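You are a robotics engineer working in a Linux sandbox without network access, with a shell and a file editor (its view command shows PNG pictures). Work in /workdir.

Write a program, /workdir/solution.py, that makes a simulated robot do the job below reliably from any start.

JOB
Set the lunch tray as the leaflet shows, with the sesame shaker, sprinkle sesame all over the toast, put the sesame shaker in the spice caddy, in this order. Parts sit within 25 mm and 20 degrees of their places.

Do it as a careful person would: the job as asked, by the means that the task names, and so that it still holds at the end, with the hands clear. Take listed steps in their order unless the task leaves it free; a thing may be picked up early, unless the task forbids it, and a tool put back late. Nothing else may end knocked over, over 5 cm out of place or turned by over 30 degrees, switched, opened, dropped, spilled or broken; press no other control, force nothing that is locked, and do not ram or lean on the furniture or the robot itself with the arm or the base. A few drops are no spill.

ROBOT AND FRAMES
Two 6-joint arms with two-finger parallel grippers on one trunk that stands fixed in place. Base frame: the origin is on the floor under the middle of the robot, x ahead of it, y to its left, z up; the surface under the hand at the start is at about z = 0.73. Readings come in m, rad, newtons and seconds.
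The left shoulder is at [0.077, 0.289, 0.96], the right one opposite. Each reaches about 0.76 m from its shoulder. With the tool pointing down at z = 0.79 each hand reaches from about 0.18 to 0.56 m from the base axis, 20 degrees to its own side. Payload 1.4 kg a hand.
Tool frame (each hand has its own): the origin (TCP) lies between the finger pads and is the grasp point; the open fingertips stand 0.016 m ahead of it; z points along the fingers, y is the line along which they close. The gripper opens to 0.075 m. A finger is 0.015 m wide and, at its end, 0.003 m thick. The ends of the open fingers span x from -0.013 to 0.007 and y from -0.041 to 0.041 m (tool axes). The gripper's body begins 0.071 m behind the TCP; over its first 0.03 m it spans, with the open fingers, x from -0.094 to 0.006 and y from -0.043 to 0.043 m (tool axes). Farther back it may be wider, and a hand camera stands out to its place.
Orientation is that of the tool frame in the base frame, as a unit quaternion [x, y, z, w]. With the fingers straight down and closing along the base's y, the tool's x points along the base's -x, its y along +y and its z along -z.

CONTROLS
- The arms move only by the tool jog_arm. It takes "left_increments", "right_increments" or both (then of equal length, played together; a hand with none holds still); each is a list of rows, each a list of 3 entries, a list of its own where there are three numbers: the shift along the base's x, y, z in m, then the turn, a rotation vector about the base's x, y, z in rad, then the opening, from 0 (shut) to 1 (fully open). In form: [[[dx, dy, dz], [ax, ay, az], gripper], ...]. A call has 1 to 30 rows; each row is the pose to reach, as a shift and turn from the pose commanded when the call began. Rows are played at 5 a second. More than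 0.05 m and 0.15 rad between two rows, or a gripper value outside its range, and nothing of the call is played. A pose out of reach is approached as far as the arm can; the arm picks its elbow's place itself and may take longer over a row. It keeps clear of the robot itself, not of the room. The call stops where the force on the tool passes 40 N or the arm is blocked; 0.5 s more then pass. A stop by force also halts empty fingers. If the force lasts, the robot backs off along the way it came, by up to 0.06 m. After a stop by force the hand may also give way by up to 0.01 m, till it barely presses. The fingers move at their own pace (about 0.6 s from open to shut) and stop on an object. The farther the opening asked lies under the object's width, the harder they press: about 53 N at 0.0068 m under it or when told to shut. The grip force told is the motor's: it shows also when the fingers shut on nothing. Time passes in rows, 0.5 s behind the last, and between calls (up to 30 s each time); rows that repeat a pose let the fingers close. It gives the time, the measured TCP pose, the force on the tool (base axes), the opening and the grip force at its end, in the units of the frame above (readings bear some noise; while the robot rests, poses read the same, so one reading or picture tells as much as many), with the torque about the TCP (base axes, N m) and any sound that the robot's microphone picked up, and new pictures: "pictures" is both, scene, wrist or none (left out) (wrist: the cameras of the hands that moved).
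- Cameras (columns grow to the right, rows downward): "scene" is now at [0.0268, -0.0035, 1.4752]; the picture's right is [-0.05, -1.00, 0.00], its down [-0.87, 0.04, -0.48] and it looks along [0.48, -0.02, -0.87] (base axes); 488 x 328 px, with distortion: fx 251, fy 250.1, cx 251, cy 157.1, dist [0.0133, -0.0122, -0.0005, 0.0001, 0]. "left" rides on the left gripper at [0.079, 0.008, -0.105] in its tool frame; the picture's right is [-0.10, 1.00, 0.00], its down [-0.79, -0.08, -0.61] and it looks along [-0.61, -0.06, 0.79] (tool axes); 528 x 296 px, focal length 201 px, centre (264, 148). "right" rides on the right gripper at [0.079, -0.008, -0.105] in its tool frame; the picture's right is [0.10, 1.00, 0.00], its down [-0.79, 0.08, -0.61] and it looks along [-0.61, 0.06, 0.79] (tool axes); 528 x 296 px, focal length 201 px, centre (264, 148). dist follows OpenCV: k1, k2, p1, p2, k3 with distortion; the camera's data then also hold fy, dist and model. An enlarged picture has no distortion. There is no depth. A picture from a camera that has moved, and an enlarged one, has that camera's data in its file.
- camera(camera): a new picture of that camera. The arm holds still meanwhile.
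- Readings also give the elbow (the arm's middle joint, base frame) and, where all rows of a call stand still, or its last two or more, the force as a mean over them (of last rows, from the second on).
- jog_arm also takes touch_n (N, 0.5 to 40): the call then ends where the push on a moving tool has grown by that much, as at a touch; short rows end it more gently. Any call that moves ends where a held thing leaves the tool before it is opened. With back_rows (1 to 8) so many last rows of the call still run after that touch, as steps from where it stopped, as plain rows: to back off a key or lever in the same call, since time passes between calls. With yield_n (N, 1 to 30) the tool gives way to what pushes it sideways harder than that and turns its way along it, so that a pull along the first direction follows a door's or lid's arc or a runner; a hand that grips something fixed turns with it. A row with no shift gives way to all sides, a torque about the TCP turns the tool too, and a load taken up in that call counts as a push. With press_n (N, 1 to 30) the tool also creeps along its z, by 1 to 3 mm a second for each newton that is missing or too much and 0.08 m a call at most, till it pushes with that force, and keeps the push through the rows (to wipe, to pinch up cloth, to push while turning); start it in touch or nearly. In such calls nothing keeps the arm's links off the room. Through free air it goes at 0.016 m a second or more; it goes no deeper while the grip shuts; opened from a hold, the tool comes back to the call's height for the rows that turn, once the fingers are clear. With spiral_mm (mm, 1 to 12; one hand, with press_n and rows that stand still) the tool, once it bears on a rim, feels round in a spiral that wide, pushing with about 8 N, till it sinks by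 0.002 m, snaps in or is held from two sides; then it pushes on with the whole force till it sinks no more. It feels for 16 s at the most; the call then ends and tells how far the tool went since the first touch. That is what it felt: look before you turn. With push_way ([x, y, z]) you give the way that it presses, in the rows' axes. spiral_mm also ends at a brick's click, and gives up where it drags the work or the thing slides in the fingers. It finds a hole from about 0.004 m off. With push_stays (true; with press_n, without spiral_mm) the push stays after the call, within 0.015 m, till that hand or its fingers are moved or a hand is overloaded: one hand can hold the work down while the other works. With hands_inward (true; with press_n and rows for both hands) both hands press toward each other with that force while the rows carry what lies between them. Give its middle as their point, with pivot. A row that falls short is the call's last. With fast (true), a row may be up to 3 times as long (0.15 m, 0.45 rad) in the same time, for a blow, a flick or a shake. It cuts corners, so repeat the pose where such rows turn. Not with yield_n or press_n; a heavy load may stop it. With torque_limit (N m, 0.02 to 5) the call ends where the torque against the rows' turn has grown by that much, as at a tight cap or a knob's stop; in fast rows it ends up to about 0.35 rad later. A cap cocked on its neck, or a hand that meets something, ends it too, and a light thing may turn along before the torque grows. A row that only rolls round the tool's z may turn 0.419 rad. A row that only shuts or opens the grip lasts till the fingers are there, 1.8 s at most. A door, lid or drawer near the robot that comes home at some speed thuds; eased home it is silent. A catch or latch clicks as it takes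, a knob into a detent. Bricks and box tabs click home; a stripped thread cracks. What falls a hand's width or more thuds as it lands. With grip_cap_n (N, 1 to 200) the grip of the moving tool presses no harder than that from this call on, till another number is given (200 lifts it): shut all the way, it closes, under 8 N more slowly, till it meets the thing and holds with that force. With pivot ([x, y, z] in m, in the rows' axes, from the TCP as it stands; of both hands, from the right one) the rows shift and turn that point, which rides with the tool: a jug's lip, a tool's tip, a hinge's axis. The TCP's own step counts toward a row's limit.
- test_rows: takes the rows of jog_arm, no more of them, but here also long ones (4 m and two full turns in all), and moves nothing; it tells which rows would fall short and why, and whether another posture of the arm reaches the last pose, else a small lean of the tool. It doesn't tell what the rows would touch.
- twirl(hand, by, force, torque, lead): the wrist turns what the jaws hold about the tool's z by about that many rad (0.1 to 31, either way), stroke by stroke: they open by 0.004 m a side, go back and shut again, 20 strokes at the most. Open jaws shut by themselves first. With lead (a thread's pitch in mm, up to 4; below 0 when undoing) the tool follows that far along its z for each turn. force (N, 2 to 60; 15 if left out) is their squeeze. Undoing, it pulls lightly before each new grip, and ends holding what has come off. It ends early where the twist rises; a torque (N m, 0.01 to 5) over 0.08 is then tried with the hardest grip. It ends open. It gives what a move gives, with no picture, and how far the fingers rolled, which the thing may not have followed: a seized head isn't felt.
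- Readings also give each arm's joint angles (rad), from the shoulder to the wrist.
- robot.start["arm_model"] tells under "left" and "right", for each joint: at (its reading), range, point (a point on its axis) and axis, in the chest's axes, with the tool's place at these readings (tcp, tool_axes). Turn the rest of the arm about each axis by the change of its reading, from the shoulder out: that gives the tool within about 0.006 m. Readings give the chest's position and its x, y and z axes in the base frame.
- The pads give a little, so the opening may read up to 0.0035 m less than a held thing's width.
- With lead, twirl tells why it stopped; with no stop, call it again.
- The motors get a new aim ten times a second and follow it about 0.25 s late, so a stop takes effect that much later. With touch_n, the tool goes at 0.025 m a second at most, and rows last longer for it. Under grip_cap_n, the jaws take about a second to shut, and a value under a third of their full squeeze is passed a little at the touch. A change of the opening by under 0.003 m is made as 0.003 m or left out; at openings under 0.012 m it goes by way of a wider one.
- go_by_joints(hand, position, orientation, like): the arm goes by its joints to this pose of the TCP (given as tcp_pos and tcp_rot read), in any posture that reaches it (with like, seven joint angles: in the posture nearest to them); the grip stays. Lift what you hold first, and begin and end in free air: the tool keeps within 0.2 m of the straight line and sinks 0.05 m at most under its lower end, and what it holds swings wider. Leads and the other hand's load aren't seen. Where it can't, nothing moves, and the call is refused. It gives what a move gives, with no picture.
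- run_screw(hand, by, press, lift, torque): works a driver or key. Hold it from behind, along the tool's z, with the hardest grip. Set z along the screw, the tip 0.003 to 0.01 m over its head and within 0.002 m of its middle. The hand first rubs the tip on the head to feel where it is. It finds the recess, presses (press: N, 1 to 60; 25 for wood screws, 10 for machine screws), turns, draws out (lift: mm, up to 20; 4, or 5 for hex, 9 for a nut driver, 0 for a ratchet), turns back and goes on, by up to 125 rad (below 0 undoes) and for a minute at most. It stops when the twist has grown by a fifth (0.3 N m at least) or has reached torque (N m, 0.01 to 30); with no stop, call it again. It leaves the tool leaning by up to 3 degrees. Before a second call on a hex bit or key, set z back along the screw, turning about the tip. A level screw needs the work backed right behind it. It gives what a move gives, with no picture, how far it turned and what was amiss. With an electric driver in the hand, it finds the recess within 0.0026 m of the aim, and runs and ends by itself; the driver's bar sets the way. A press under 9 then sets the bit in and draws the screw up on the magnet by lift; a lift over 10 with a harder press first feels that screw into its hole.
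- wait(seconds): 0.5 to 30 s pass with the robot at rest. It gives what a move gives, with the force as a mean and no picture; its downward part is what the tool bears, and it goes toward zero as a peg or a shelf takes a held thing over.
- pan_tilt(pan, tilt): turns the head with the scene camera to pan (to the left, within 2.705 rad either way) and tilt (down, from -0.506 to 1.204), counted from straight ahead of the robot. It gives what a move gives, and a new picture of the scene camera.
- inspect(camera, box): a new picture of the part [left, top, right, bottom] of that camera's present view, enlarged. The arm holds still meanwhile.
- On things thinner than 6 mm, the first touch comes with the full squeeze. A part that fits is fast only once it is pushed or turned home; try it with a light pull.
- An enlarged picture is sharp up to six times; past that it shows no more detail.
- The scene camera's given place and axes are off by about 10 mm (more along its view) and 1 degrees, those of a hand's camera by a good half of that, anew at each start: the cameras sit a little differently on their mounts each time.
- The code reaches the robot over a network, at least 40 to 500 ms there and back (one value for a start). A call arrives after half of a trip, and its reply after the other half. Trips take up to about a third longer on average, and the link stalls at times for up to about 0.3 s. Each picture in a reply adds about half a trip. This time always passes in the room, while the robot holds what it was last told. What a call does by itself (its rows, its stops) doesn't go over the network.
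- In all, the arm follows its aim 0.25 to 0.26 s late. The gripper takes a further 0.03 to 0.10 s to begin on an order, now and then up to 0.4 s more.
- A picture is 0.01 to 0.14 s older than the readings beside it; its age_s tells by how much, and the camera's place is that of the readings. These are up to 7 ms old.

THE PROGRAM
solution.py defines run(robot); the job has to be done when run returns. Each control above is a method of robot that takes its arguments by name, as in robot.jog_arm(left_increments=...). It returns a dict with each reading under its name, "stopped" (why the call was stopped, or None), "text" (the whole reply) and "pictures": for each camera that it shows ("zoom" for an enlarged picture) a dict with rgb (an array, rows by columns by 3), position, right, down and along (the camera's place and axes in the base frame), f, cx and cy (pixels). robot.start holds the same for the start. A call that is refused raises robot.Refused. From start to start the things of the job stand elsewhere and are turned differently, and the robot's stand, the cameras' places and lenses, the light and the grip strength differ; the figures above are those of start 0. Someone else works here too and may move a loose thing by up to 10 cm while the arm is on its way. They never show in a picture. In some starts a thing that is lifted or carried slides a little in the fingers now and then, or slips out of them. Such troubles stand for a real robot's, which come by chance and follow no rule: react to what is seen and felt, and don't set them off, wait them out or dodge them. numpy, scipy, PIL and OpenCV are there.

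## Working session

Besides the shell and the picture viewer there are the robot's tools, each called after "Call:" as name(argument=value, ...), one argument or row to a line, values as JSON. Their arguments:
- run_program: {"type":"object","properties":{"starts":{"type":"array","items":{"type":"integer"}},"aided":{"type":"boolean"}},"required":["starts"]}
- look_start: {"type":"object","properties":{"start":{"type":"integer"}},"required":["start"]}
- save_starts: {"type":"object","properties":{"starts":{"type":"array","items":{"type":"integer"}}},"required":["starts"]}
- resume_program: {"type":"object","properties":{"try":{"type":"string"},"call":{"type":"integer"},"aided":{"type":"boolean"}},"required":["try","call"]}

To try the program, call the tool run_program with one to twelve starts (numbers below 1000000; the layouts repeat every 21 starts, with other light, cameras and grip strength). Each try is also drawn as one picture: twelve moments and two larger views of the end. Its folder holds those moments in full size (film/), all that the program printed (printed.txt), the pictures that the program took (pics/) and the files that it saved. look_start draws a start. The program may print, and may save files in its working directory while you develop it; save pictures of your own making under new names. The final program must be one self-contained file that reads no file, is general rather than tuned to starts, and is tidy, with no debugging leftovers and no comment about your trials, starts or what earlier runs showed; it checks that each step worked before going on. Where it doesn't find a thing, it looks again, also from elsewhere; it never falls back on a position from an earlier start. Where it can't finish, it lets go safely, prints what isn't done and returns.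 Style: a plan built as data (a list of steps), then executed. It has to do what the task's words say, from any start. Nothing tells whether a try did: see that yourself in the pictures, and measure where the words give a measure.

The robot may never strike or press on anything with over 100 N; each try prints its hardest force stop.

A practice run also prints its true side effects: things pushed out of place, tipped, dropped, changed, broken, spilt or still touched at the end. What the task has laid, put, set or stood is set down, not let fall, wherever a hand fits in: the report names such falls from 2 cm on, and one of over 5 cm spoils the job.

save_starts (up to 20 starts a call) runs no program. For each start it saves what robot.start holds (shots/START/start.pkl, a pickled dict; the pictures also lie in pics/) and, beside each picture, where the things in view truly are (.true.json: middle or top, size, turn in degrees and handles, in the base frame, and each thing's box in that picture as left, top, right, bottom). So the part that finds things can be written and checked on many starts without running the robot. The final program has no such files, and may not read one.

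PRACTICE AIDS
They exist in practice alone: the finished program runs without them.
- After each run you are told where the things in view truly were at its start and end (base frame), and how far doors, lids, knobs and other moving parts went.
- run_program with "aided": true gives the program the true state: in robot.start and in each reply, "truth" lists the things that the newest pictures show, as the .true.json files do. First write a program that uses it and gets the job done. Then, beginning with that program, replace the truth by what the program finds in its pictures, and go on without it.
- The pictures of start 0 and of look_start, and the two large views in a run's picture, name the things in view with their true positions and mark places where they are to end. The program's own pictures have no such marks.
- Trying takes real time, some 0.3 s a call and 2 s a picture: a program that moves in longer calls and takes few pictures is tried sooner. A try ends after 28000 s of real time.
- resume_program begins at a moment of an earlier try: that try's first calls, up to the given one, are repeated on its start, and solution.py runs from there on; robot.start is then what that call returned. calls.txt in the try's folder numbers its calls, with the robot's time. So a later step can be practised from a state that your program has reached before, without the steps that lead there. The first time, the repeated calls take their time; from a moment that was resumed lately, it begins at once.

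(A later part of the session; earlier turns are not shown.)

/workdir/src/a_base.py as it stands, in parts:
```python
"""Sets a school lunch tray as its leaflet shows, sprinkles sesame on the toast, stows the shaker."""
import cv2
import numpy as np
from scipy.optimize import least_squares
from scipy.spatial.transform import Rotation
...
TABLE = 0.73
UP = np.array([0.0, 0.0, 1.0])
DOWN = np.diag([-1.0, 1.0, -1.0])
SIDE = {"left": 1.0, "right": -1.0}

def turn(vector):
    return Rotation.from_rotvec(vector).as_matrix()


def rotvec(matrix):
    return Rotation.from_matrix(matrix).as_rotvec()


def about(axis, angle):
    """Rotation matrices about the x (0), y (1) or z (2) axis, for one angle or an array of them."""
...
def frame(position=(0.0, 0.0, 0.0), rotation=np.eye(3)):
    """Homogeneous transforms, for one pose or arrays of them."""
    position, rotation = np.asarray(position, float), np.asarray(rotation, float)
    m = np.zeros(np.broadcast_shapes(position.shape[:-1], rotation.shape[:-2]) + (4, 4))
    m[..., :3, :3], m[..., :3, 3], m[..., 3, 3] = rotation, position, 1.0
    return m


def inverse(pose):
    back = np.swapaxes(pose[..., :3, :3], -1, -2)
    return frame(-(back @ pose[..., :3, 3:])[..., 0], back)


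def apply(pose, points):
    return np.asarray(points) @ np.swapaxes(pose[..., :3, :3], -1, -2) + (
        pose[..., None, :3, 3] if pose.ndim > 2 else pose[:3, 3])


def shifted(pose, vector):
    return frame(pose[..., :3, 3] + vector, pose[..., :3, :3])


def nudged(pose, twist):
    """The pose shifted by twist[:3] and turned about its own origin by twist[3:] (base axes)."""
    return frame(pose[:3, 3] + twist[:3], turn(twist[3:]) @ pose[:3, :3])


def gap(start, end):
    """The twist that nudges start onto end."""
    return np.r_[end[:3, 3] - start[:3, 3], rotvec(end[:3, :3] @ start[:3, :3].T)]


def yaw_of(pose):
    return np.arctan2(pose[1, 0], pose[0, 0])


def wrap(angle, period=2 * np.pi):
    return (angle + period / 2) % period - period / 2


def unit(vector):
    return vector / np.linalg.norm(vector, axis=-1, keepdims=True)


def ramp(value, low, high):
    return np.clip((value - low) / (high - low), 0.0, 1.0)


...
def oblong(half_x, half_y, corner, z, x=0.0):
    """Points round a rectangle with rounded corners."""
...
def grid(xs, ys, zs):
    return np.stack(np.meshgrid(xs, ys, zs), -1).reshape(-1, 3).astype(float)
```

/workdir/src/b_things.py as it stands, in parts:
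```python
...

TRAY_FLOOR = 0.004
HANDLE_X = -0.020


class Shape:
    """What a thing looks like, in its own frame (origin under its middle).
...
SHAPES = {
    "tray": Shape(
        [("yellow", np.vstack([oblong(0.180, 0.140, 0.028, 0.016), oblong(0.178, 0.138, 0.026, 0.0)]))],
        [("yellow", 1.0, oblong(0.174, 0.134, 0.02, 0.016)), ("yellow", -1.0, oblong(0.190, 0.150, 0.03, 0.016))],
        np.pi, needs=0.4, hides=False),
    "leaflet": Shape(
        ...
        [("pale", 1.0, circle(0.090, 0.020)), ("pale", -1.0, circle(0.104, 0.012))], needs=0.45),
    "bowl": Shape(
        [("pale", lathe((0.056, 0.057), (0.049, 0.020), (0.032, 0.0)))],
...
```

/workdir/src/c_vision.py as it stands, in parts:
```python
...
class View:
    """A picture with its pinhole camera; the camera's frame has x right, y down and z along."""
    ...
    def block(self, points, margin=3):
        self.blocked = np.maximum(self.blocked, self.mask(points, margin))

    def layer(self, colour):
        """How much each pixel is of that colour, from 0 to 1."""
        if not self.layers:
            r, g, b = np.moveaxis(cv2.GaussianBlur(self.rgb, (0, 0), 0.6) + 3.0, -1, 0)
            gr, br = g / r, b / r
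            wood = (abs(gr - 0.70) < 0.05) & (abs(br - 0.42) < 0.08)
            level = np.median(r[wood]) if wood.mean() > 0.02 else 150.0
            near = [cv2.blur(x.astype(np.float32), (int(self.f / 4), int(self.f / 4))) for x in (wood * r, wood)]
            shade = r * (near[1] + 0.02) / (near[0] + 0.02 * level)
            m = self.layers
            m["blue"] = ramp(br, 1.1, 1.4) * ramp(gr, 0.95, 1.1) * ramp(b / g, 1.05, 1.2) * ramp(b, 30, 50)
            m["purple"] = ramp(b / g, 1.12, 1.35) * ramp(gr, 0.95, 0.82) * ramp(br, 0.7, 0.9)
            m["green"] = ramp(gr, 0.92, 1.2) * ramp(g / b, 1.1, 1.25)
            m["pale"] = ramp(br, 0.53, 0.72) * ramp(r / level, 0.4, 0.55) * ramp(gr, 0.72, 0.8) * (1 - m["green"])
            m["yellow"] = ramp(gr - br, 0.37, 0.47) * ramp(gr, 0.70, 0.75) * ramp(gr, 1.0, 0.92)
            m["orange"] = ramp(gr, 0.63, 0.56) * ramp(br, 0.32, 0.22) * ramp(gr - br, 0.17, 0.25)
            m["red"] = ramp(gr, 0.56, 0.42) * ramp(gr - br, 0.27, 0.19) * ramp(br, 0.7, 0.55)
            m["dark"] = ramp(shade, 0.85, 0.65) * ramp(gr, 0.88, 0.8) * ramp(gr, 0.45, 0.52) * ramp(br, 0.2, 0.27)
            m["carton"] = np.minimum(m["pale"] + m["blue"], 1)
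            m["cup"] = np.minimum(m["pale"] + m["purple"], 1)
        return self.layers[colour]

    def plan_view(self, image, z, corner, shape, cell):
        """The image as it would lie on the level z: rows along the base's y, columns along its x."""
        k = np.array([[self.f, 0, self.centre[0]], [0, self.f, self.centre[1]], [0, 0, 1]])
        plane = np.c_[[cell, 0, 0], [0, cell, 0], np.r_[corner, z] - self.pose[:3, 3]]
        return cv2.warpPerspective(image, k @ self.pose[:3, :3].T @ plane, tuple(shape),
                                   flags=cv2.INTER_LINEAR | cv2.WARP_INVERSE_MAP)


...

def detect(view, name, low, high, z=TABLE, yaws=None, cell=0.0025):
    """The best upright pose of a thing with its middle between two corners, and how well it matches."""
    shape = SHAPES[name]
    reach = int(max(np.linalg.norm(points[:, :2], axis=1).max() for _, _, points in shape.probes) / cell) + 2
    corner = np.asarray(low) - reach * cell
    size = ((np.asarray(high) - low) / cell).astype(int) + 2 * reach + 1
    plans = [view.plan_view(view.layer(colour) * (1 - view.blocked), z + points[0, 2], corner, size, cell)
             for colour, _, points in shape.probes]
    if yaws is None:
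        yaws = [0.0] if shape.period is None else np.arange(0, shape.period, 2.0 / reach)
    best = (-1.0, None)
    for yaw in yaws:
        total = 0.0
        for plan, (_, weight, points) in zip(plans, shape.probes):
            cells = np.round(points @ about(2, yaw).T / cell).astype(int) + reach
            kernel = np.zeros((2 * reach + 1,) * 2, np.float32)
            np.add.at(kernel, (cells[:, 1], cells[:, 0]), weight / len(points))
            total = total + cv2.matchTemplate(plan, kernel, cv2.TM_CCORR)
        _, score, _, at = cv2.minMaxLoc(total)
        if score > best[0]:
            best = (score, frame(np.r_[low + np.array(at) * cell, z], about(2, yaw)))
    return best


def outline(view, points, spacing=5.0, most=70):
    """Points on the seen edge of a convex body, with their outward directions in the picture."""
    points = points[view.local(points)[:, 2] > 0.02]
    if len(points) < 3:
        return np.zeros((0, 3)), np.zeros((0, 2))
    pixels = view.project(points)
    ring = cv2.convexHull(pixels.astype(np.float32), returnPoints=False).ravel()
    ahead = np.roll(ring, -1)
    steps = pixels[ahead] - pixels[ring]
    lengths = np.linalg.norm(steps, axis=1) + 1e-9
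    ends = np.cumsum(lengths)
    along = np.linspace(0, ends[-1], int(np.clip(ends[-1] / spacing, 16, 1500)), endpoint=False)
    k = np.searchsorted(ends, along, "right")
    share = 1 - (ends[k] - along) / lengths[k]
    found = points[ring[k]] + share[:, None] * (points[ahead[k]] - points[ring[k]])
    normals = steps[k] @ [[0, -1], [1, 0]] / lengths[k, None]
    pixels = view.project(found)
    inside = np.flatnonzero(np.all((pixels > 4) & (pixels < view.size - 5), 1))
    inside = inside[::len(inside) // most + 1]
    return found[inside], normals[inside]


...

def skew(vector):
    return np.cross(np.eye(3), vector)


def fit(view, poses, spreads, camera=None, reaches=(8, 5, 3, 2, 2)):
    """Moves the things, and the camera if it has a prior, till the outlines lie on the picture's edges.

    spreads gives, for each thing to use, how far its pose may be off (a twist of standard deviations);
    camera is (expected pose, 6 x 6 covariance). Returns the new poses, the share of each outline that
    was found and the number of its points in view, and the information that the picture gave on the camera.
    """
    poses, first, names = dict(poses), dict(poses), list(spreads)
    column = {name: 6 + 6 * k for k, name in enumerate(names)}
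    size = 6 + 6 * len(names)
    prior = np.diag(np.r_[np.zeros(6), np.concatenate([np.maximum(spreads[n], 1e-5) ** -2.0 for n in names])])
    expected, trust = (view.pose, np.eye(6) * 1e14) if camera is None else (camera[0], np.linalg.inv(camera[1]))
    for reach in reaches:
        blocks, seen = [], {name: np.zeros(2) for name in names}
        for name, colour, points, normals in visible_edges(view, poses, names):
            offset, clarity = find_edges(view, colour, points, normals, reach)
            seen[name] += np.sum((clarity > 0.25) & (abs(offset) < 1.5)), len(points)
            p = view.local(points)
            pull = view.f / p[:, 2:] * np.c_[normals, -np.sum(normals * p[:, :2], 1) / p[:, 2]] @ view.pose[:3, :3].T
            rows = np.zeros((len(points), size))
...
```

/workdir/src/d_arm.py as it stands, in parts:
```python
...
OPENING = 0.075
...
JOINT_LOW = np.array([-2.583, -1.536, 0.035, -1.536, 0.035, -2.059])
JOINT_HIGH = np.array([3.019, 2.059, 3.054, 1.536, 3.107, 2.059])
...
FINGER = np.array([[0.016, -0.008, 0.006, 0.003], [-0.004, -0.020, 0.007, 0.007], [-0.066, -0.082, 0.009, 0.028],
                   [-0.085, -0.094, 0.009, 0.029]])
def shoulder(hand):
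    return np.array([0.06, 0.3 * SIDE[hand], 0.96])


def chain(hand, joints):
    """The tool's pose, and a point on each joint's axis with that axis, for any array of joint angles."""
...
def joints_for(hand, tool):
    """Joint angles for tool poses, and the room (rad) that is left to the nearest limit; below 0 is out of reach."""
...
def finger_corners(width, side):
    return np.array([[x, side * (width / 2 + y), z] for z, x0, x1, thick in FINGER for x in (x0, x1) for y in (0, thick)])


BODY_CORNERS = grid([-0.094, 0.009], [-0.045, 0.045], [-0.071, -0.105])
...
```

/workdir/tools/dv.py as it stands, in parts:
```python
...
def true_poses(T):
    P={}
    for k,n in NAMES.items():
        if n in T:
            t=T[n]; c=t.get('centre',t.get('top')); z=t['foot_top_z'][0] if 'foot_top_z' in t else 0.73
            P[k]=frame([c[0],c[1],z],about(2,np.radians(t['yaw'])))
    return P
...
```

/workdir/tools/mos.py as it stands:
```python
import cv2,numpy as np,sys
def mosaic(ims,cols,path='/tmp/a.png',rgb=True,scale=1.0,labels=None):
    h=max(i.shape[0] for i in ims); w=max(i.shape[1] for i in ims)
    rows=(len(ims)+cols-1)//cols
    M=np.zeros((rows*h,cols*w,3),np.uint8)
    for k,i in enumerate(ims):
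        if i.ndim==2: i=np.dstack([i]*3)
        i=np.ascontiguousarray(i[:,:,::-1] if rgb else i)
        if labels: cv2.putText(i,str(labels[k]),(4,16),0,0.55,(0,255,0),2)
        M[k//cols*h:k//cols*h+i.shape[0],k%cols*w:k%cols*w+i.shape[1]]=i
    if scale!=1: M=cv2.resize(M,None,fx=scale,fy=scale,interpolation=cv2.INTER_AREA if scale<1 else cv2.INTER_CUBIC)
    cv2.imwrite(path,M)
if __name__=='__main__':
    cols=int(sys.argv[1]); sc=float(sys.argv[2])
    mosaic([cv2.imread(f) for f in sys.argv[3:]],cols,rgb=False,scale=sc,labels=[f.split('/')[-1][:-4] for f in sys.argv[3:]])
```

View /tmp/a.png

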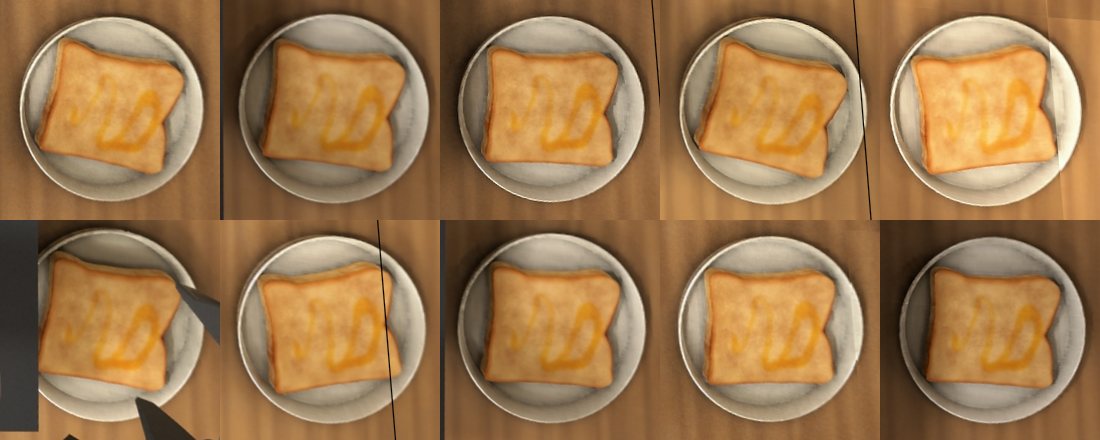

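```bash
cd /workdir && python3 - <<'EOF'
s=open('src/b_things.py').read()
s=s.replace('''    "bowl": Shape(''','''    "toast": Shape(
        [("crumb", oblong(0.061, 0.056, 0.012, 0.020))],
        [("pale", -1.0, oblong(0.056, 0.051, 0.008, 0.020)), ("pale", 1.0, oblong(0.067, 0.062, 0.040, 0.018))],
        np.pi, needs=0.3, hides=False),
    "bowl": Shape(''')
s+='''

class Solid(NamedTuple):
    """An upright prism with rounded corners, in its thing's frame; with a wall, only its rim."""
    half_x: float
    half_y: float
    corner: float
    top: float
    wall: float = 0.0
    x: float = 0.0
    y: float = 0.0


def cylinder(radius, top):
    return [Solid(radius, radius, radius, top)]


SOLIDS = {
    "tray": [Solid(0.180, 0.140, 0.028, TRAY_FLOOR), Solid(0.180, 0.140, 0.028, 0.016, wall=0.007)],
    "leaflet": [Solid(0.215, 0.1, 0.0, 0.09 * (k + 1), y=0.095 + 0.02 * k) for k in range(3)],
    "plate": cylinder(0.094, 0.020),
    "toast": [Solid(0.063, 0.060, 0.012, 0.022)],
    "bowl": cylinder(0.056, 0.057),
    "salad": cylinder(0.044, 0.036),
    "milk": [Solid(0.027, 0.027, 0.001, 0.072)],
    "mandarin": cylinder(0.027, 0.040),
    "jelly": cylinder(0.026, 0.034),
    "spoon": [Solid(0.0755, 0.007, 0.004, 0.008), Solid(0.020, 0.016, 0.016, 0.008, x=0.0555)],
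    "rest": [Solid(0.006, 0.016, 0.0, 0.005, x=x) for x in (-0.040, 0.025)],
    "straw": cylinder(0.007, 0.125),
    "holder": cylinder(0.028, 0.030),
    "shaker": cylinder(0.021, 0.086),
    "caddy": [Solid(0.050, 0.040, 0.008, CADDY_FLOOR), Solid(0.050, 0.040, 0.008, 0.022, wall=0.006)],
    "robot": [Solid(0.16, 0.44, 0.0, 0.13)],
}


class Hold(NamedTuple):
    """How a thing is gripped: at a point of its own frame, with the fingers closing along its y."""
    point: tuple
    depth: float            # how far the fingertips reach past that point
    width: float
    opening: float
    force: float
    spins: int              # the turns about its axis that leave it the same
    flare: float = 0.0      # how far the gripped wall leans outward
    leans: tuple = (0.0,)   # how far the fingers may lean against the gripped faces
    speed: float = 0.03     # metres per row while it is carried


HOLDS = {
    "plate": Hold((0, 0.0925, 0.020), 0.012, 0.003, 0.020, 200, 36, flare=0.2, speed=0.02),
    "bowl": Hold((0, 0.0545, 0.057), 0.013, 0.003, 0.020, 200, 24, flare=0.19, speed=0.016),
    "salad": Hold((0, 0.0425, 0.035), 0.012, 0.003, 0.016, 200, 24, flare=0.3, speed=0.02),
    "milk": Hold((0, 0, 0.050), 0.014, 0.054, 0.075, 8, 4),
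    "mandarin": Hold((0, 0, 0.021), 0.011, 0.054, 0.072, 6, 24),
    "jelly": Hold((0, 0, 0.032), 0.013, 0.052, 0.070, 6, 24),
    "spoon": Hold((-0.005, 0, 0.004), 0.004, 0.012, 0.030, 20, 1, leans=(0.0, -0.2, 0.2, -0.4, 0.4)),
    "straw": Hold((0, 0, 0.108), 0.012, 0.006, 0.026, 8, 24),
    "shaker": Hold((0, 0, 0.042), 0.014, 0.042, 0.066, 25, 24),
}
'''
s=s.replace("TRAY_FLOOR = 0.004\n","TRAY_FLOOR = 0.004\nCADDY_FLOOR = 0.005\n")
open('src/b_things.py','w').write(s)

s=open('src/a_base.py').read()
s=s.replace('import cv2\n','from itertools import product\nfrom typing import NamedTuple\n\nimport cv2\n')
s=s.replace('''

def turn(vector)''','''

class Trouble(Exception):
    """Something isn't as expected; the step has to start again from a fresh look."""


def turn(vector)''')
s=s.replace('''def wrap(angle''','''def tilt_of(pose):
    return np.arccos(np.clip(pose[..., 2, 2], -1, 1))


def upright(pose):
    """The pose turned the shortest way till its z is vertical."""
    axis = np.cross(pose[:3, 2], UP)
    return nudged(pose, np.r_[0, 0, 0, axis * tilt_of(pose) / max(np.linalg.norm(axis), 1e-9)])


def looseness(shift, rise, tilt, spin, lever=(0.0, 0.0, 0.0)):
    """The covariance of a pose that may shift, and turn about a point at that lever from its origin."""
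    carry = np.eye(6)
    carry[:3, 3:] = np.cross(np.eye(3), lever)
    return carry @ np.diag(np.maximum([shift, shift, rise, tilt, tilt, spin], 1e-5) ** 2) @ carry.T


def wrap(angle''')
open('src/a_base.py','w').write(s)

s=open('src/c_vision.py').read()
s=s.replace('''            m["carton"]''','''            m["crumb"] = 1 - m["pale"]
            m["carton"]''')
s=s.replace('''def skew(vector):
    return np.cross(np.eye(3), vector)


''','')
s=s.replace('how far its pose may be off (a twist of standard deviations);','how far its pose may be off (the covariance of a twist);')
s=s.replace("    prior = np.diag(np.r_[np.zeros(6), np.concatenate([np.maximum(spreads[n], 1e-5) ** -2.0 for n in names])])\n",
"    prior = block_diag(np.zeros((6, 6)), *[np.linalg.inv(spreads[name]) for name in names])\n")
a=s.index('def detect('); b=s.index('def outline(')
s=s[:a]+'''def detect(view, name, low, high, z, yaws=None):
    """How well the best upright pose of a thing with its middle between two corners matches, and that pose."""
    shape = SHAPES[name]
    radius = max(np.linalg.norm(points[:, :2], axis=1).max() for _, _, points in shape.probes)
    cell = 0.005 if radius > 0.15 else 0.0025
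    reach = int(radius / cell) + 2
    corner = np.asarray(low) - reach * cell
    size = ((np.asarray(high) - low) / cell).astype(int) + 2 * reach + 1
    free = 1 - view.blocked
    plans = [[view.plan_view(image, z + points[0, 2], corner, size, cell) for image in (view.layer(colour) * free, free)]
             for colour, _, points in shape.probes]
    if yaws is None:
        yaws = [0.0] if shape.period is None else np.arange(0, shape.period, 2.0 / reach)
    best = (-np.inf, None)
    for yaw in yaws:
        total = 0.0
        for (plan, shown), (_, weight, points) in zip(plans, shape.probes):
            cells = np.round(points @ about(2, yaw).T / cell).astype(int) + reach
            kernel = np.zeros((2 * reach + 1,) * 2, np.float32)
            np.add.at(kernel, (cells[:, 1], cells[:, 0]), 1 / len(points))
            match, share = (cv2.matchTemplate(image, kernel, cv2.TM_CCORR) for image in (plan, shown))
            total = total + weight * match / np.maximum(0.8 * share + 0.2, 0.6 if weight > 0 else 0.0)
        _, score, _, at = cv2.minMaxLoc(total)
        if score > best[0]:
            best = (score, frame(np.r_[low + np.array(at) * cell, z], about(2, yaw)))
    return best


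'''+s[b:]
open('src/c_vision.py','w').write(s)
s=open('src/a_base.py').read()
s=s.replace("from scipy.optimize","from scipy.linalg import block_diag\nfrom scipy.optimize")
open('src/a_base.py','w').write(s)
EOF
cat > src/e_motion.py <<'EOF'

# ---------------------------------------------------------------- one arm

BACKLASH = np.array([0.0007, 0.0035, 0.002, 0.012, 0.009, 0.010])
FLEX = np.array([0.0, 0.0, 0.0, 0.14, 0.21, 0.0])
# What may be wrong with the readings: the arm's stand, the tool, each joint's zero, each joint's passing play.
ERROR_SPREAD = np.array([0.015, 0.015, 0.012, 0.012, 0.012, 0.02] + [0.002] * 3 + [0.007] * 3
                        + [0.002, 0.002, 0.004, 0.04, 0.025, 0.035] + [0.002, 0.002, 0.001, 0.004, 0.004, 0.006])
STAND, TOOL, ZERO, PLAY = (slice(k, k + 6) for k in range(0, 24, 6))
SPARE = 0.05


def joint_line(*stops):
    """Closely spaced joint angles from stop to stop."""
    parts = [np.linspace(a, b, int(abs(b - a).max() / 0.04) + 2) for a, b in zip(stops, stops[1:])]
    return np.vstack(parts)


class Arm:
    """Moves one arm in the frame of the scene camera, and learns from the hand's camera where it truly is."""

    def __init__(self, robot, hand):
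        self.robot, self.hand = robot, hand
        self.errors, self.covariance = np.zeros(24), np.diag(ERROR_SPREAD ** 2)
        self.slack, self.opening = np.zeros(6), OPENING
        self.gains, self.calibrated = np.ones(3), False
        self.held = self.grip = None
        self.q = np.zeros(6)
        self.read(robot.start)
        self.mount = inverse(chain(hand, self.q)[0]) @ View(robot.start["pictures"][hand]).given

    def read(self, reply):
        q = np.delete(reply[self.hand + "_joint angles"], 2)
        keep = np.ones(24)
        keep[PLAY] = np.exp(-np.linalg.norm(q - self.q) / 1.0)
        self.errors = self.errors * keep
        self.covariance = self.covariance * np.outer(keep, keep) + np.diag((1 - keep ** 2) * ERROR_SPREAD ** 2)
        self.q, self.width = q, reply[self.hand + "_width"]
        self.force = np.array(reply[self.hand + "_force"])
        return reply

    def model(self, q, errors):
        """The true stand, joint offsets and tool offset under these errors."""
        tool, points, axes = chain(self.hand, q)
        lever = (points[..., 4, :] + tool[..., :3, 3])[..., None, :] / 2 - points
        offsets = errors[ZERO] + errors[PLAY] + FLEX * np.sum(np.cross(lever, -UP) * axes, -1)
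        base = frame(shoulder(self.hand))
        return nudged(base, errors[STAND]) @ inverse(base), offsets, nudged(frame(), errors[TOOL])

    def tool_at(self, q, errors=None):
        stand, offsets, tip = self.model(q, self.errors if errors is None else errors)
        return stand @ chain(self.hand, q + offsets)[0] @ tip

    @property
    def tool(self):
        return self.tool_at(self.q)

    def joints(self, tools):
        """The joint readings that bring the tool to these true poses, and the room left to the limits."""
        stand, _, tip = self.model(self.q, self.errors)
        q, room = joints_for(self.hand, inverse(stand) @ tools @ inverse(tip))
        q = q - self.model(q, self.errors)[1]
        return q, np.minimum(room, np.minimum(q - JOINT_LOW, JOINT_HIGH - q).min(-1))

    def links(self, q):
        """The true tool poses and the points of the joints."""
        stand, offsets, tip = self.model(q, self.errors)
        tools, points, _ = chain(self.hand, q + offsets)
        return stand @ tools @ tip, apply(stand, points)

    def camera(self):
        """Where the hand's camera should be, that pose's covariance, and how it changes with the errors."""
        pose = self.tool @ self.mount
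        slopes = np.array([gap(pose, self.tool_at(self.q, self.errors + 1e-4 * e) @ self.mount) / 1e-4
                           for e in np.eye(24)]).T
        return pose, slopes @ self.covariance @ slopes.T, slopes

    def learn(self, found, information):
        """Takes in the camera's pose that a picture gave, fitted with camera() as its prior."""
        expected, spread, slopes = self.camera()
        gain = self.covariance @ slopes.T @ np.linalg.inv(spread)
        left = np.linalg.inv(np.linalg.inv(spread) + information)
        self.errors = self.errors + gain @ gap(expected, found)
        self.covariance = self.covariance - gain @ (spread - left) @ gain.T

    def play(self, joints, rests=2, **options):
        """One call through these joint angles, with the joints' backlash taken up."""
        start, last, rows = chain(self.hand, self.q + BACKLASH * self.slack)[0], self.q, []
        for q in joints:
            self.slack, last = np.clip(self.slack + (q - last) / 0.003, -1, 1), q
            step = gap(start, chain(self.hand, q + BACKLASH * self.slack)[0])
            rows.append([step[:3].tolist(), step[3:].tolist(), self.opening / OPENING])
        try:
            reply = self.read(self.robot.jog_arm(**{self.hand + "_increments": rows + rows[-1:] * rests}, **options))
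        except self.robot.Refused as refusal:
            raise Trouble(f"a move was refused: {refusal}")
        if "out of reach" in reply["text"] or (reply["stopped"] and "touch_n" not in options):
            raise Trouble(f"the {self.hand} arm was stopped: {reply['stopped'] or 'out of reach'}")
        return reply

    def follow(self, path, speed=0.04):
        """Along closely spaced joint angles, setting off and stopping gently; speed is in metres per row."""
        path = np.vstack([self.q, path])
        tools = chain(self.hand, path)[0]
        steps = np.maximum(np.linalg.norm(np.diff(tools[:, :3, 3], axis=0), axis=1),
                           0.35 * np.linalg.norm(rotvec(tools[1:, :3, :3] @ inverse(tools[:-1])[:, :3, :3]), axis=1))
        along = np.r_[0, np.cumsum(steps + 1e-9)]
        calls = int(along[-1] / (17 * speed)) + 1
        share = np.linspace(0, 1, int(1.5 * along[-1] / calls / speed) + 3)[1:]
        for k in range(calls):
            stations = (k + share ** 2 * (3 - 2 * share)) * along[-1] / calls
            self.play(np.transpose([np.interp(stations, along, q) for q in path.T]), rests=2 * (k == calls - 1))

    def reach(self, tool, speed=0.015, within=0.0015):
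        """Straight to a true pose nearby, going after what is left of the way."""
        q, room = self.joints(tool)
        if room < 0:
            raise Trouble("a pose is out of reach")
        for _ in range(3):
            self.follow(joint_line(self.q, q), speed)
            if np.linalg.norm(gap(self.tool, tool) * [1, 1, 1, 0.08, 0.08, 0.04]) < within:
                break

    def fingers(self, opening, force=200):
        self.opening = float(np.clip(opening, 0, OPENING))
        self.play([self.q], rests=2 if opening else 7, grip_cap_n=force)

    def view(self, box=None):
        """What the hand's camera sees, all of it or enlarged, with the hand itself blocked out."""
        reply = self.read(self.robot.inspect(camera=self.hand, box=box) if box else self.robot.camera(camera=self.hand))
        view = View(reply["pictures"]["zoom" if box else self.hand], self.gains, self.mount)
        margin = int(view.f / 70) + 1
        for side, k in product((-1, 1), range(len(FINGER) - 1)):
            view.block(finger_corners(self.width, side)[4 * k:4 * k + 8], margin)
        view.block(BODY_CORNERS, margin)
        view.pose = self.tool @ self.mount
        return view

EOF
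cat > src/f_plan.py <<'EOF'

# ---------------------------------------------------------------- keeping clear

SAFE_HEIGHT = TABLE + 0.15
PAD_X = -0.001


def finger_points(width):
    levels = [0.016, 0.006, -0.004, -0.02, -0.035, -0.05, -0.066, -0.085]
    x0, x1, thick = (np.interp(np.negative(levels), -FINGER[:, 0], column) for column in FINGER.T[1:])
    return np.array([[x, side * (width / 2 + t), z] for z, a, b, t in zip(levels, x0, x1, thick)
                     for x in np.linspace(a, b, int((b - a) / 0.018) + 2) for side in (-1, 1)])


def hand_balls(arm, q):
    """Centres and radii of balls round the gripper's body, its camera, the wrist and the forearm."""
    tools, joints = arm.links(q)
    body = grid([-0.078, -0.055, -0.031, -0.008], [-0.028, 0.0, 0.028], [-0.088])
    stalk = [[0.025, 0, -0.112], [0.05, 0, -0.112], [0.087, 0.008 * SIDE[arm.hand], -0.115], [-0.044, 0, -0.125]]
    links = np.stack([joints[:, 4], joints[:, 3], 0.7 * joints[:, 3] + 0.3 * joints[:, 2]], 1)
    radii = np.r_[[0.023] * len(body), 0.018, 0.018, 0.027, 0.042, 0.052, 0.052, 0.05]
    return np.concatenate([apply(tools, np.vstack([body, stalk])), links], 1), radii


def thing_points(name):
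    """Points round the foot and the top of a thing, in its own frame."""
    if name == "straw":
        return grid([0.0], [0.0], [0.0, 0.03, 0.06])
    rings = [oblong(s.half_x, s.half_y, s.corner, z, s.x) for s in SOLIDS[name] for z in (0.0, s.top)]
    return np.unique(np.round(np.vstack(rings) / 0.008) * 0.008 if False else np.vstack(rings).round(4), axis=0)[::2]


def offsets(points, poses, near):
    """For each solid: which of the points are near it, how far they are beside it, and how far above it."""
    for name, pose in poses.items():
        local = (points - pose[:3, 3]).astype(np.float32) @ pose[:3, :3].astype(np.float32)
        for s in SOLIDS[name]:
            x, y, above = abs(local[:, 0] - s.x) - s.half_x, abs(local[:, 1] - s.y) - s.half_y, local[:, 2] - s.top
            which = np.flatnonzero((x < near) & (y < near) & (above < near))
            x, y = x[which] + s.corner, y[which] + s.corner
            beside = np.hypot(np.maximum(x, 0), np.maximum(y, 0)) + np.minimum(np.maximum(x, y), 0) - s.corner
            yield which, abs(beside + s.wall / 2) - s.wall / 2 if s.wall else beside, above[which]


def clearance(points, poses, radii=0.0, most=0.03):
    """The least distance between each set of balls (sets x balls x 3) and the table or any thing."""
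    flat = points.reshape(-1, 3)
    distance = flat[:, 2] - TABLE
    for which, beside, above in offsets(flat, poses, most + np.max(radii)):
        distance[which] = np.minimum(distance[which], np.maximum(beside, above))
    return np.minimum((distance.reshape(points.shape[:-1]) - radii).min(-1), most)


def rise_needed(points, poses, radii=0.0, margin=0.012):
    """How far each set of balls has to rise to pass over everything with a margin."""
    flat, room = points.reshape(-1, 3), np.broadcast_to(radii, points.shape[:-1]).ravel() + margin
    rise = TABLE + room - flat[:, 2]
    for which, beside, above in offsets(flat, poses, room.max() + 0.05):
        rise[which] = np.maximum(rise[which], np.where(beside < room[which], room[which] - above, -1.0))
    return rise.reshape(points.shape[:-1]).max(-1)


def hand_clearance(arm, q, width, poses, touching=None):
    """The hand's clearance at these joint angles; only its fingers may come to the thing that it is touching."""
    others = {name: pose for name, pose in poses.items() if name != touching}
    fingers = apply(arm.tool_at(q), finger_points(width))
    centres, radii = hand_balls(arm, q)
    return np.minimum(clearance(fingers + 0.006 * UP, others), clearance(centres, poses, radii))


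# ---------------------------------------------------------------- routes

def raised(arm, q, height=SAFE_HEIGHT, inward=0.0):
    """Joint angles with the hand drawn back till all of it is over that height, as far as the joints allow."""
    tool = arm.tool_at(q)
    centres, radii = hand_balls(arm, q[None])
    rise = max(height - min(tool[2, 3] - 0.02, (centres[0, :, 2] - radii).min()), 0.0)
    back = UP - tool[:3, 2] * 2 * (tool[2, 2] < -0.3)
    out = unit((tool[:3, 3] - shoulder(arm.hand)) * [1, 1, 0])
    q = arm.joints(shifted(tool, rise * back / back[2] - inward * out))[0]
    return np.clip(q, JOINT_LOW + [0.1, 0.1, 0.5, 0.1, 0.1, 0.1], JOINT_HIGH - 0.1)


def route(arm, goal, poses, width):
    """Stops that take the empty hand up, across and down to the goal's joint angles without touching anything."""
    best = (np.inf, None)
    for extra, pull_first, pull_last in product((0.0, 0.05), (0.0, 0.08, 0.2), (0.0, 0.08, 0.2)):
        first = [raised(arm, arm.q, SAFE_HEIGHT + extra * (k > 0), pull_first * (k > 0)) for k in range(2)]
        last = [raised(arm, goal, SAFE_HEIGHT + extra * (k < 1), pull_last * (k < 1)) for k in range(2)]
        stops = [arm.q, *first, *last, goal]
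        room = hand_clearance(arm, joint_line(*stops[1:-1]), width, poses).min()
        cost = abs(np.diff(stops, axis=0)).max(1).sum() - 200 * room
        if room > 0.004 and cost < best[0]:
            best = (cost, stops)
        if room >= 0.03:
            break
    if best[1] is None:
        raise Trouble("no clear way for the hand")
    return best[1]


def carry_route(arm, name, grip, start, goal, poses):
    """Joint angles that carry an upright thing from over start to over goal as low as the things between allow.

    Returns the cost, the joint angles and the heights over start and goal; None where there is no such way.
    """
    t = np.linspace(0, 1, 41)
    chord = goal[:3, 3] - start[:3, 3]
    side = np.cross(UP, chord) / (np.linalg.norm(chord[:2]) + 1e-6)
    spin = wrap(yaw_of(goal) - yaw_of(start))
    ways = [(0.0, 0.0)] + [(size * sign, size * sign * skew) for size in (0.05, 0.1, 0.17) for sign in (-1, 1)
                           for skew in (0.0, -0.6, 0.6)]
    carried = np.vstack([thing_points(name), apply(grip, finger_points(HOLDS[name].width))])
    best = None
    for angle, (bow, skew) in product((spin, spin - 2 * np.pi * np.sign(spin)), ways):
        bulge = bow * np.sin(np.pi * t) + skew * np.sin(2 * np.pi * t)
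        things = frame(start[:3, 3] + np.outer(t, chord) + np.outer(bulge, side), about(2, yaw_of(start) + t * angle))
        things[:, 2, 3] = TABLE
        q, room = arm.joints(shifted(things, 0.04 * UP) @ grip)
        if room.min() < -0.1:
            continue
        centres, radii = hand_balls(arm, q)
        rise = np.maximum(rise_needed(apply(things, carried), poses), rise_needed(centres - 0.04 * UP, poses, radii, 0.006))
        rise[[0, -1]] = np.maximum(rise[[0, -1]], np.array([start[2, 3], goal[2, 3]]) - TABLE + 0.012)
        length = np.linalg.norm(np.diff(things[:, :3, 3], axis=0), axis=1).sum() + 0.1 * abs(angle)
        rise = np.max(rise - 0.5 * np.maximum(abs(t[:, None] - t) * length - 0.02, 0), 1)
        q, room = arm.joints(shifted(things, np.outer(rise, UP)) @ grip)
        cost = 0.25 * length + 3 * rise.max() + 3 * rise.mean() + max(0.15 - room.min(), 0)
        if room.min() > SPARE / 2 and abs(np.diff(q, axis=0)).max() < 0.4 and (best is None or cost < best[0]):
            best = (cost, q, TABLE + rise[[0, -1]])
    return best


# ---------------------------------------------------------------- grips

TILTS = np.radians([0, 12, -12, 24, -24, 34, -34, 42, -42, 50, -50, 56, -56])


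def grips_for(name, tilts=TILTS):
    """Tool poses in the thing's frame, and what each costs for not being square to it."""
    hold, grips, costs = HOLDS[name], [], []
    for lean, tilt, flip in product(hold.leans, tilts, (0.0, np.pi)):
        square = about(0, lean - hold.flare)
        rotation = square @ about(1, tilt) @ about(2, flip) @ DOWN
        lowest = max(((square.T @ rotation) @ [x, 0, FINGER[0, 0]])[2] for x in FINGER[0, 1:3])
        centre = ((square.T @ rotation) @ [PAD_X, 0, FINGER[0, 0]])[2]
        reach = hold.depth + (centre - lowest) * (hold.depth < 0.005)
        tip = hold.point + reach * (square @ -UP if hold.flare or hold.depth < 0.005 else rotation[:, 2])
        grips.append(frame(tip - rotation @ [PAD_X, 0, FINGER[0, 0]], rotation))
        costs.append(0.5 * tilt ** 2 + 2 * abs(lean))
    return np.array(grips), np.array(costs)


def spins_of(name):
    return frame(rotation=about(2, np.arange(HOLDS[name].spins) * 2 * np.pi / HOLDS[name].spins))


def standoff(name, thing, tools):
    """The tool poses drawn back from a grip till the fingertips are clear over the thing."""
    rise = thing[2, 3] + SOLIDS[name][0].top + 0.035 - tools[..., 2, 3]
    way = np.cross(tools[..., :3, 1], np.cross(UP, tools[..., :3, 1])) if HOLDS[name].flare else UP
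    return shifted(tools, way * (rise / way[..., 2])[..., None])


def grip_costs(arm, name, thing, tools, width, poses):
    """What it costs to come down to each tool pose at a thing, by the room to joint limits and to other things."""
    shape, tools = tools.shape[:-2], tools.reshape(-1, 4, 4)
    (q, room), (q_over, room_over) = arm.joints(tools), arm.joints(standoff(name, thing, tools))
    room = np.minimum(room, room_over)
    costs, able = np.full(len(tools), np.inf), np.flatnonzero(room > SPARE)
    if len(able):
        poses = dict(poses, **{name: thing})
        free = np.minimum(*[hand_clearance(arm, joints[able], width, poses, name) for joints in (q, q_over)])
        costs[able] = np.where(free > 0.002, 3 * ramp(free, 0.014, 0.0) ** 2 + 2 * ramp(room[able], 0.3, 0.0) ** 2, np.inf)
    return costs.reshape(shape)


def release_width(name):
    return min(max(HOLDS[name].width + 0.009, 0.013), HOLDS[name].opening)


def choose_grip(arms, name, start, goal, poses, tilts=TILTS):
    """The cheapest (cost, arm, grip) that both takes the thing at start and sets it at goal; None if none does."""
    grips, costs = grips_for(name, tilts)
    spins, options = spins_of(name), []
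    others = {other: pose for other, pose in poses.items() if other != name}
    passed = {other: pose for other, pose in others.items() if RIDERS.get(other) != name}
    for arm in arms:
        take = grip_costs(arm, name, start, start @ spins[:, None] @ grips, HOLDS[name].opening, others)
        leave = grip_costs(arm, name, goal, goal @ spins[:, None] @ grips, release_width(name), passed)
        yaws = np.arange(len(spins)) * 2 * np.pi / len(spins)
        turning = 0.15 * abs(wrap(yaw_of(goal) - yaw_of(start) + yaws - yaws[:, None]))
        total = take[:, None] + leave + turning[..., None] + costs
        for k in np.argsort(total, None)[:200:8]:
            i, j, g = np.unravel_index(k, total.shape)
            if np.isfinite(total[i, j, g]):
                options.append((total[i, j, g], arm, spins[i] @ grips[g], goal @ spins[j] @ inverse(spins[i])))
    for cost, arm, grip, end in sorted(options, key=lambda option: option[0]):
        way = carry_route(arm, name, grip, upright(start), end, passed)
        if way:
            return cost + way[0], arm, grip
    return None

EOF
python3 - <<'EOF'
s=open('/workdir/src/f_plan.py').read()
s=s.replace("np.unique(np.round(np.vstack(rings) / 0.008) * 0.008 if False else np.vstack(rings).round(4), axis=0)[::2]","np.unique(np.vstack(rings).round(4), axis=0)")
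open('/workdir/src/f_plan.py','w').write(s)
s=open('/workdir/src/b_things.py').read()
s=s.replace("HANDLE_X = -0.020\n","HANDLE_X = -0.020\nRIDERS = {\"toast\": \"plate\"}\n")
open('/workdir/src/b_things.py','w').write(s)
EOF
cat > /tmp/p1.py <<'EOF'
exec(open('/workdir/tools/dv.py').read())
import json
PL={'plate':(-75,-30),'bowl':(106,-30),'salad':(25,83),'milk':(136,90),'straw':(136,90),'mandarin':(-135,98),'jelly':(-62,100),'spoon':(86,-112.5)}
class R: pass
def layout(i):
    T={}
    for f in glob.glob(f'shots/{i}/pics/*.true.json'):
        j=json.load(open(f)); j=j if isinstance(j,list) else j.get('things',j)
        for t in j: T[t['name']]=t
    if i<10: T.update(pickle.load(open(f'runs/007_start{i}/survey.pkl','rb'))['T'])
    return T
for i in map(int,sys.argv[1:]):
    T=layout(i); P=true_poses(T); r=R(); r.start=pickle.load(open(f'shots/{i}/start.pkl','rb'))
    arms=[Arm(r,h) for h in SIDE]
    if 'tray' not in P: print(i,'no tray'); continue
    y=yaw_of(P['tray']); y=y if abs(wrap(y+np.radians(125)))<np.pi/2 else y+np.pi
    P['tray']=frame(P['tray'][:3,3],about(2,y)); P['robot']=frame([0,0,TABLE])
    if 'plate' in P: P['toast']=P['plate']@frame(rotation=about(2,np.pi/2))
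    if 'spoon' in P: P['rest']=P['spoon']
    if 'straw' in P: P['holder']=P['straw']
    if 'caddy' in P: P['caddy'][2,3]=TABLE
    P['leaflet']=frame([P['tray'][0,3]+0.25,P['tray'][1,3],TABLE],about(2,-np.pi/2))
    s=''
    for n,xy in PL.items():
        goal=P['tray']@frame([xy[0]/1000,xy[1]/1000,TRAY_FLOOR]); t0=time.time()
        if n in P:
            c=choose_grip(arms,n,P[n],goal,P)
            s+=' %s:%s(%.1fs)'%(n[:3],'NONE' if c is None else '%s %.1f t%d'%(c[1].hand[0],c[0],180-np.degrees(tilt_of(c[2]))),time.time()-t0)
        else: s+=' %s:?'%n[:3]
        if n=='plate': P['toast']=goal
        P[n]=goal
    print(i,s)
EOF
cd /workdir; python3 /tmp/p1.py 0 1 2 3 4 5 6 7 8 9 10 11 12 13 14 15 16 17 18 19
```

```text
0  pla:l 0.4 t11(0.1s) bow:r 0.2 t10(0.1s) sal:r 0.3 t17(0.1s) mil:r 0.3 t11(0.1s) str:r 0.6 t24(0.1s) man:r 2.1 t34(0.1s) jel:r 1.0 t34(0.1s) spo:r 1.7 t11(0.1s)
1  pla:l 0.4 t11(0.1s) bow:r 0.2 t10(0.1s) sal:r 0.2 t17(0.1s) mil:r 0.4 t0(0.1s) str:r 0.8 t34(0.1s) man:r 1.0 t34(0.1s) jel:r 0.9 t34(0.1s) spo:r 1.7 t24(0.1s)
2  pla:r 0.4 t11(0.1s) bow:r 0.2 t10(0.1s) sal:r 0.2 t17(0.2s) mil:r 0.3 t0(0.1s) str:r 0.6 t24(0.1s) man:r 1.0 t34(0.1s) jel:r 0.8 t24(0.1s) spo:r 1.6 t24(0.1s)
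3  pla:l 0.4 t11(0.1s) bow:r 0.3 t10(0.1s) sal:r 0.2 t17(0.1s) mil:r 0.7 t41(0.1s) str:r 0.6 t24(0.1s) man:r 0.9 t34(0.1s) jel:r 0.5 t24(0.1s) spo:NONE(0.0s)
4  pla:l 0.4 t11(0.1s) bow:r 0.2 t10(0.1s) sal:r 0.2 t17(0.2s) mil:r 0.2 t0(0.1s) str:r 0.6 t24(0.1s) man:r 1.0 t34(0.1s) jel:r 1.1 t34(0.1s) spo:r 1.6 t24(0.1s)
5  pla:l 1.0 t11(0.1s) bow:r 0.4 t10(0.1s) sal:r 0.2 t17(0.1s) mil:r 0.2 t0(0.1s) str:r 0.6 t24(0.1s) man:r 1.2 t34(0.1s) jel:r 0.7 t24(0.1s) spo:NONE(0.0s)
6  pla:l 0.4 t11(0.1s) bow:r 0.2 t10(0.1s) sal:NONE(0.0s) mil:r 0.5 t34(0.1s) str:r 0.7 t34(0.1s) man:NONE(0.0s) jel:NONE(0.0s) spo:NONE(0.0s)
7  pla:l 0.4 t11(0.2s) bow:l 0.2 t10(0.1s) sal:r 0.4 t20(0.1s) mil:r 0.5 t34(0.1s) str:r 0.5 t0(0.1s) man:r 1.0 t34(0.1s) jel:r 0.7 t24(0.1s) spo:r 1.7 t24(0.1s)
8  pla:l 0.4 t11(0.1s) bow:r 0.2 t10(0.1s) sal:r 0.2 t17(0.1s) mil:r 0.3 t0(0.1s) str:r 0.8 t41(0.1s) man:r 1.0 t34(0.1s) jel:r 1.3 t41(0.1s) spo:r 1.7 t11(0.1s)
9  pla:r 0.4 t11(0.1s) bow:r 0.2 t10(0.1s) sal:r 0.3 t17(0.1s) mil:r 0.5 t24(0.1s) str:r 0.6 t24(0.1s) man:r 1.0 t34(0.1s) jel:r 0.7 t24(0.1s) spo:r 2.6 t24(0.1s)
10  pla:l 0.4 t11(0.1s) bow:r 0.2 t10(0.1s) sal:r 0.3 t17(0.1s) mil:r 0.3 t24(0.1s) str:r 0.7 t34(0.1s) man:NONE(0.0s) jel:r 1.6 t41(0.1s) spo:r 2.6 t26(0.1s)
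11  pla:l 0.5 t11(0.1s) bow:r 0.2 t10(0.1s) sal:r 0.2 t17(0.1s) mil:r 1.9 t50(0.1s) str:r 0.6 t24(0.1s) man:r 0.9 t24(0.1s) jel:r 0.5 t24(0.1s) spo:NONE(0.0s)
12  pla:l 0.5 t11(0.1s) bow:r 0.2 t10(0.1s) sal:r 0.3 t17(0.2s) mil:r 0.8 t34(0.1s) str:r 0.7 t34(0.1s) man:NONE(0.0s) jel:r 1.7 t41(0.1s) spo:r 1.7 t11(0.1s)
13  pla:l 0.4 t11(0.1s) bow:r 0.2 t10(0.1s) sal:r 0.5 t17(0.1s) mil:r 0.4 t0(0.1s) str:r 0.6 t24(0.1s) man:r 1.9 t34(0.1s) jel:r 1.6 t41(0.1s) spo:r 1.6 t24(0.2s)
14  pla:l 0.4 t11(0.1s) bow:r 0.2 t10(0.1s) sal:r 0.2 t17(0.1s) mil:r 0.5 t34(0.1s) str:r 0.5 t0(0.1s) man:r 0.7 t34(0.1s) jel:r 1.0 t41(0.1s) spo:r 4.5 t26(0.1s)
15  pla:r 0.4 t11(0.1s) bow:r 0.2 t10(0.1s) sal:r 0.5 t17(0.1s) mil:NONE(0.0s) str:r 0.6 t11(0.1s) man:r 1.0 t34(0.1s) jel:r 0.7 t24(0.1s) spo:r 2.2 t24(0.1s)
16  pla:l 0.5 t11(0.1s) bow:r 0.2 t10(0.1s) sal:r 0.5 t17(0.1s) mil:r 0.5 t24(0.1s) str:r 0.6 t24(0.1s) man:r 2.9 t41(0.1s) jel:r 1.0 t34(0.1s) spo:r 2.4 t24(0.1s)
17  pla:l 0.5 t11(0.1s) bow:r 0.2 t10(0.1s) sal:r 0.2 t17(0.1s) mil:r 0.3 t11(0.1s) str:r 0.7 t34(0.1s) man:r 3.1 t41(0.1s) jel:r 0.9 t34(0.1s) spo:NONE(0.0s)
18  pla:l 0.4 t11(0.2s) bow:r 0.3 t10(0.1s) sal:r 0.4 t17(0.1s) mil:NONE(0.0s) str:r 0.6 t24(0.1s) man:NONE(0.0s) jel:NONE(0.0s) spo:r 1.6 t11(0.1s)
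19  pla:l 0.4 t11(0.1s) bow:r 0.2 t10(0.1s) sal:r 0.5 t17(0.1s) mil:r 0.4 t0(0.1s) str:r 0.5 t0(0.1s) man:r 1.3 t34(0.1s) jel:r 0.7 t24(0.1s) spo:r 1.8 t24(0.1s)
```

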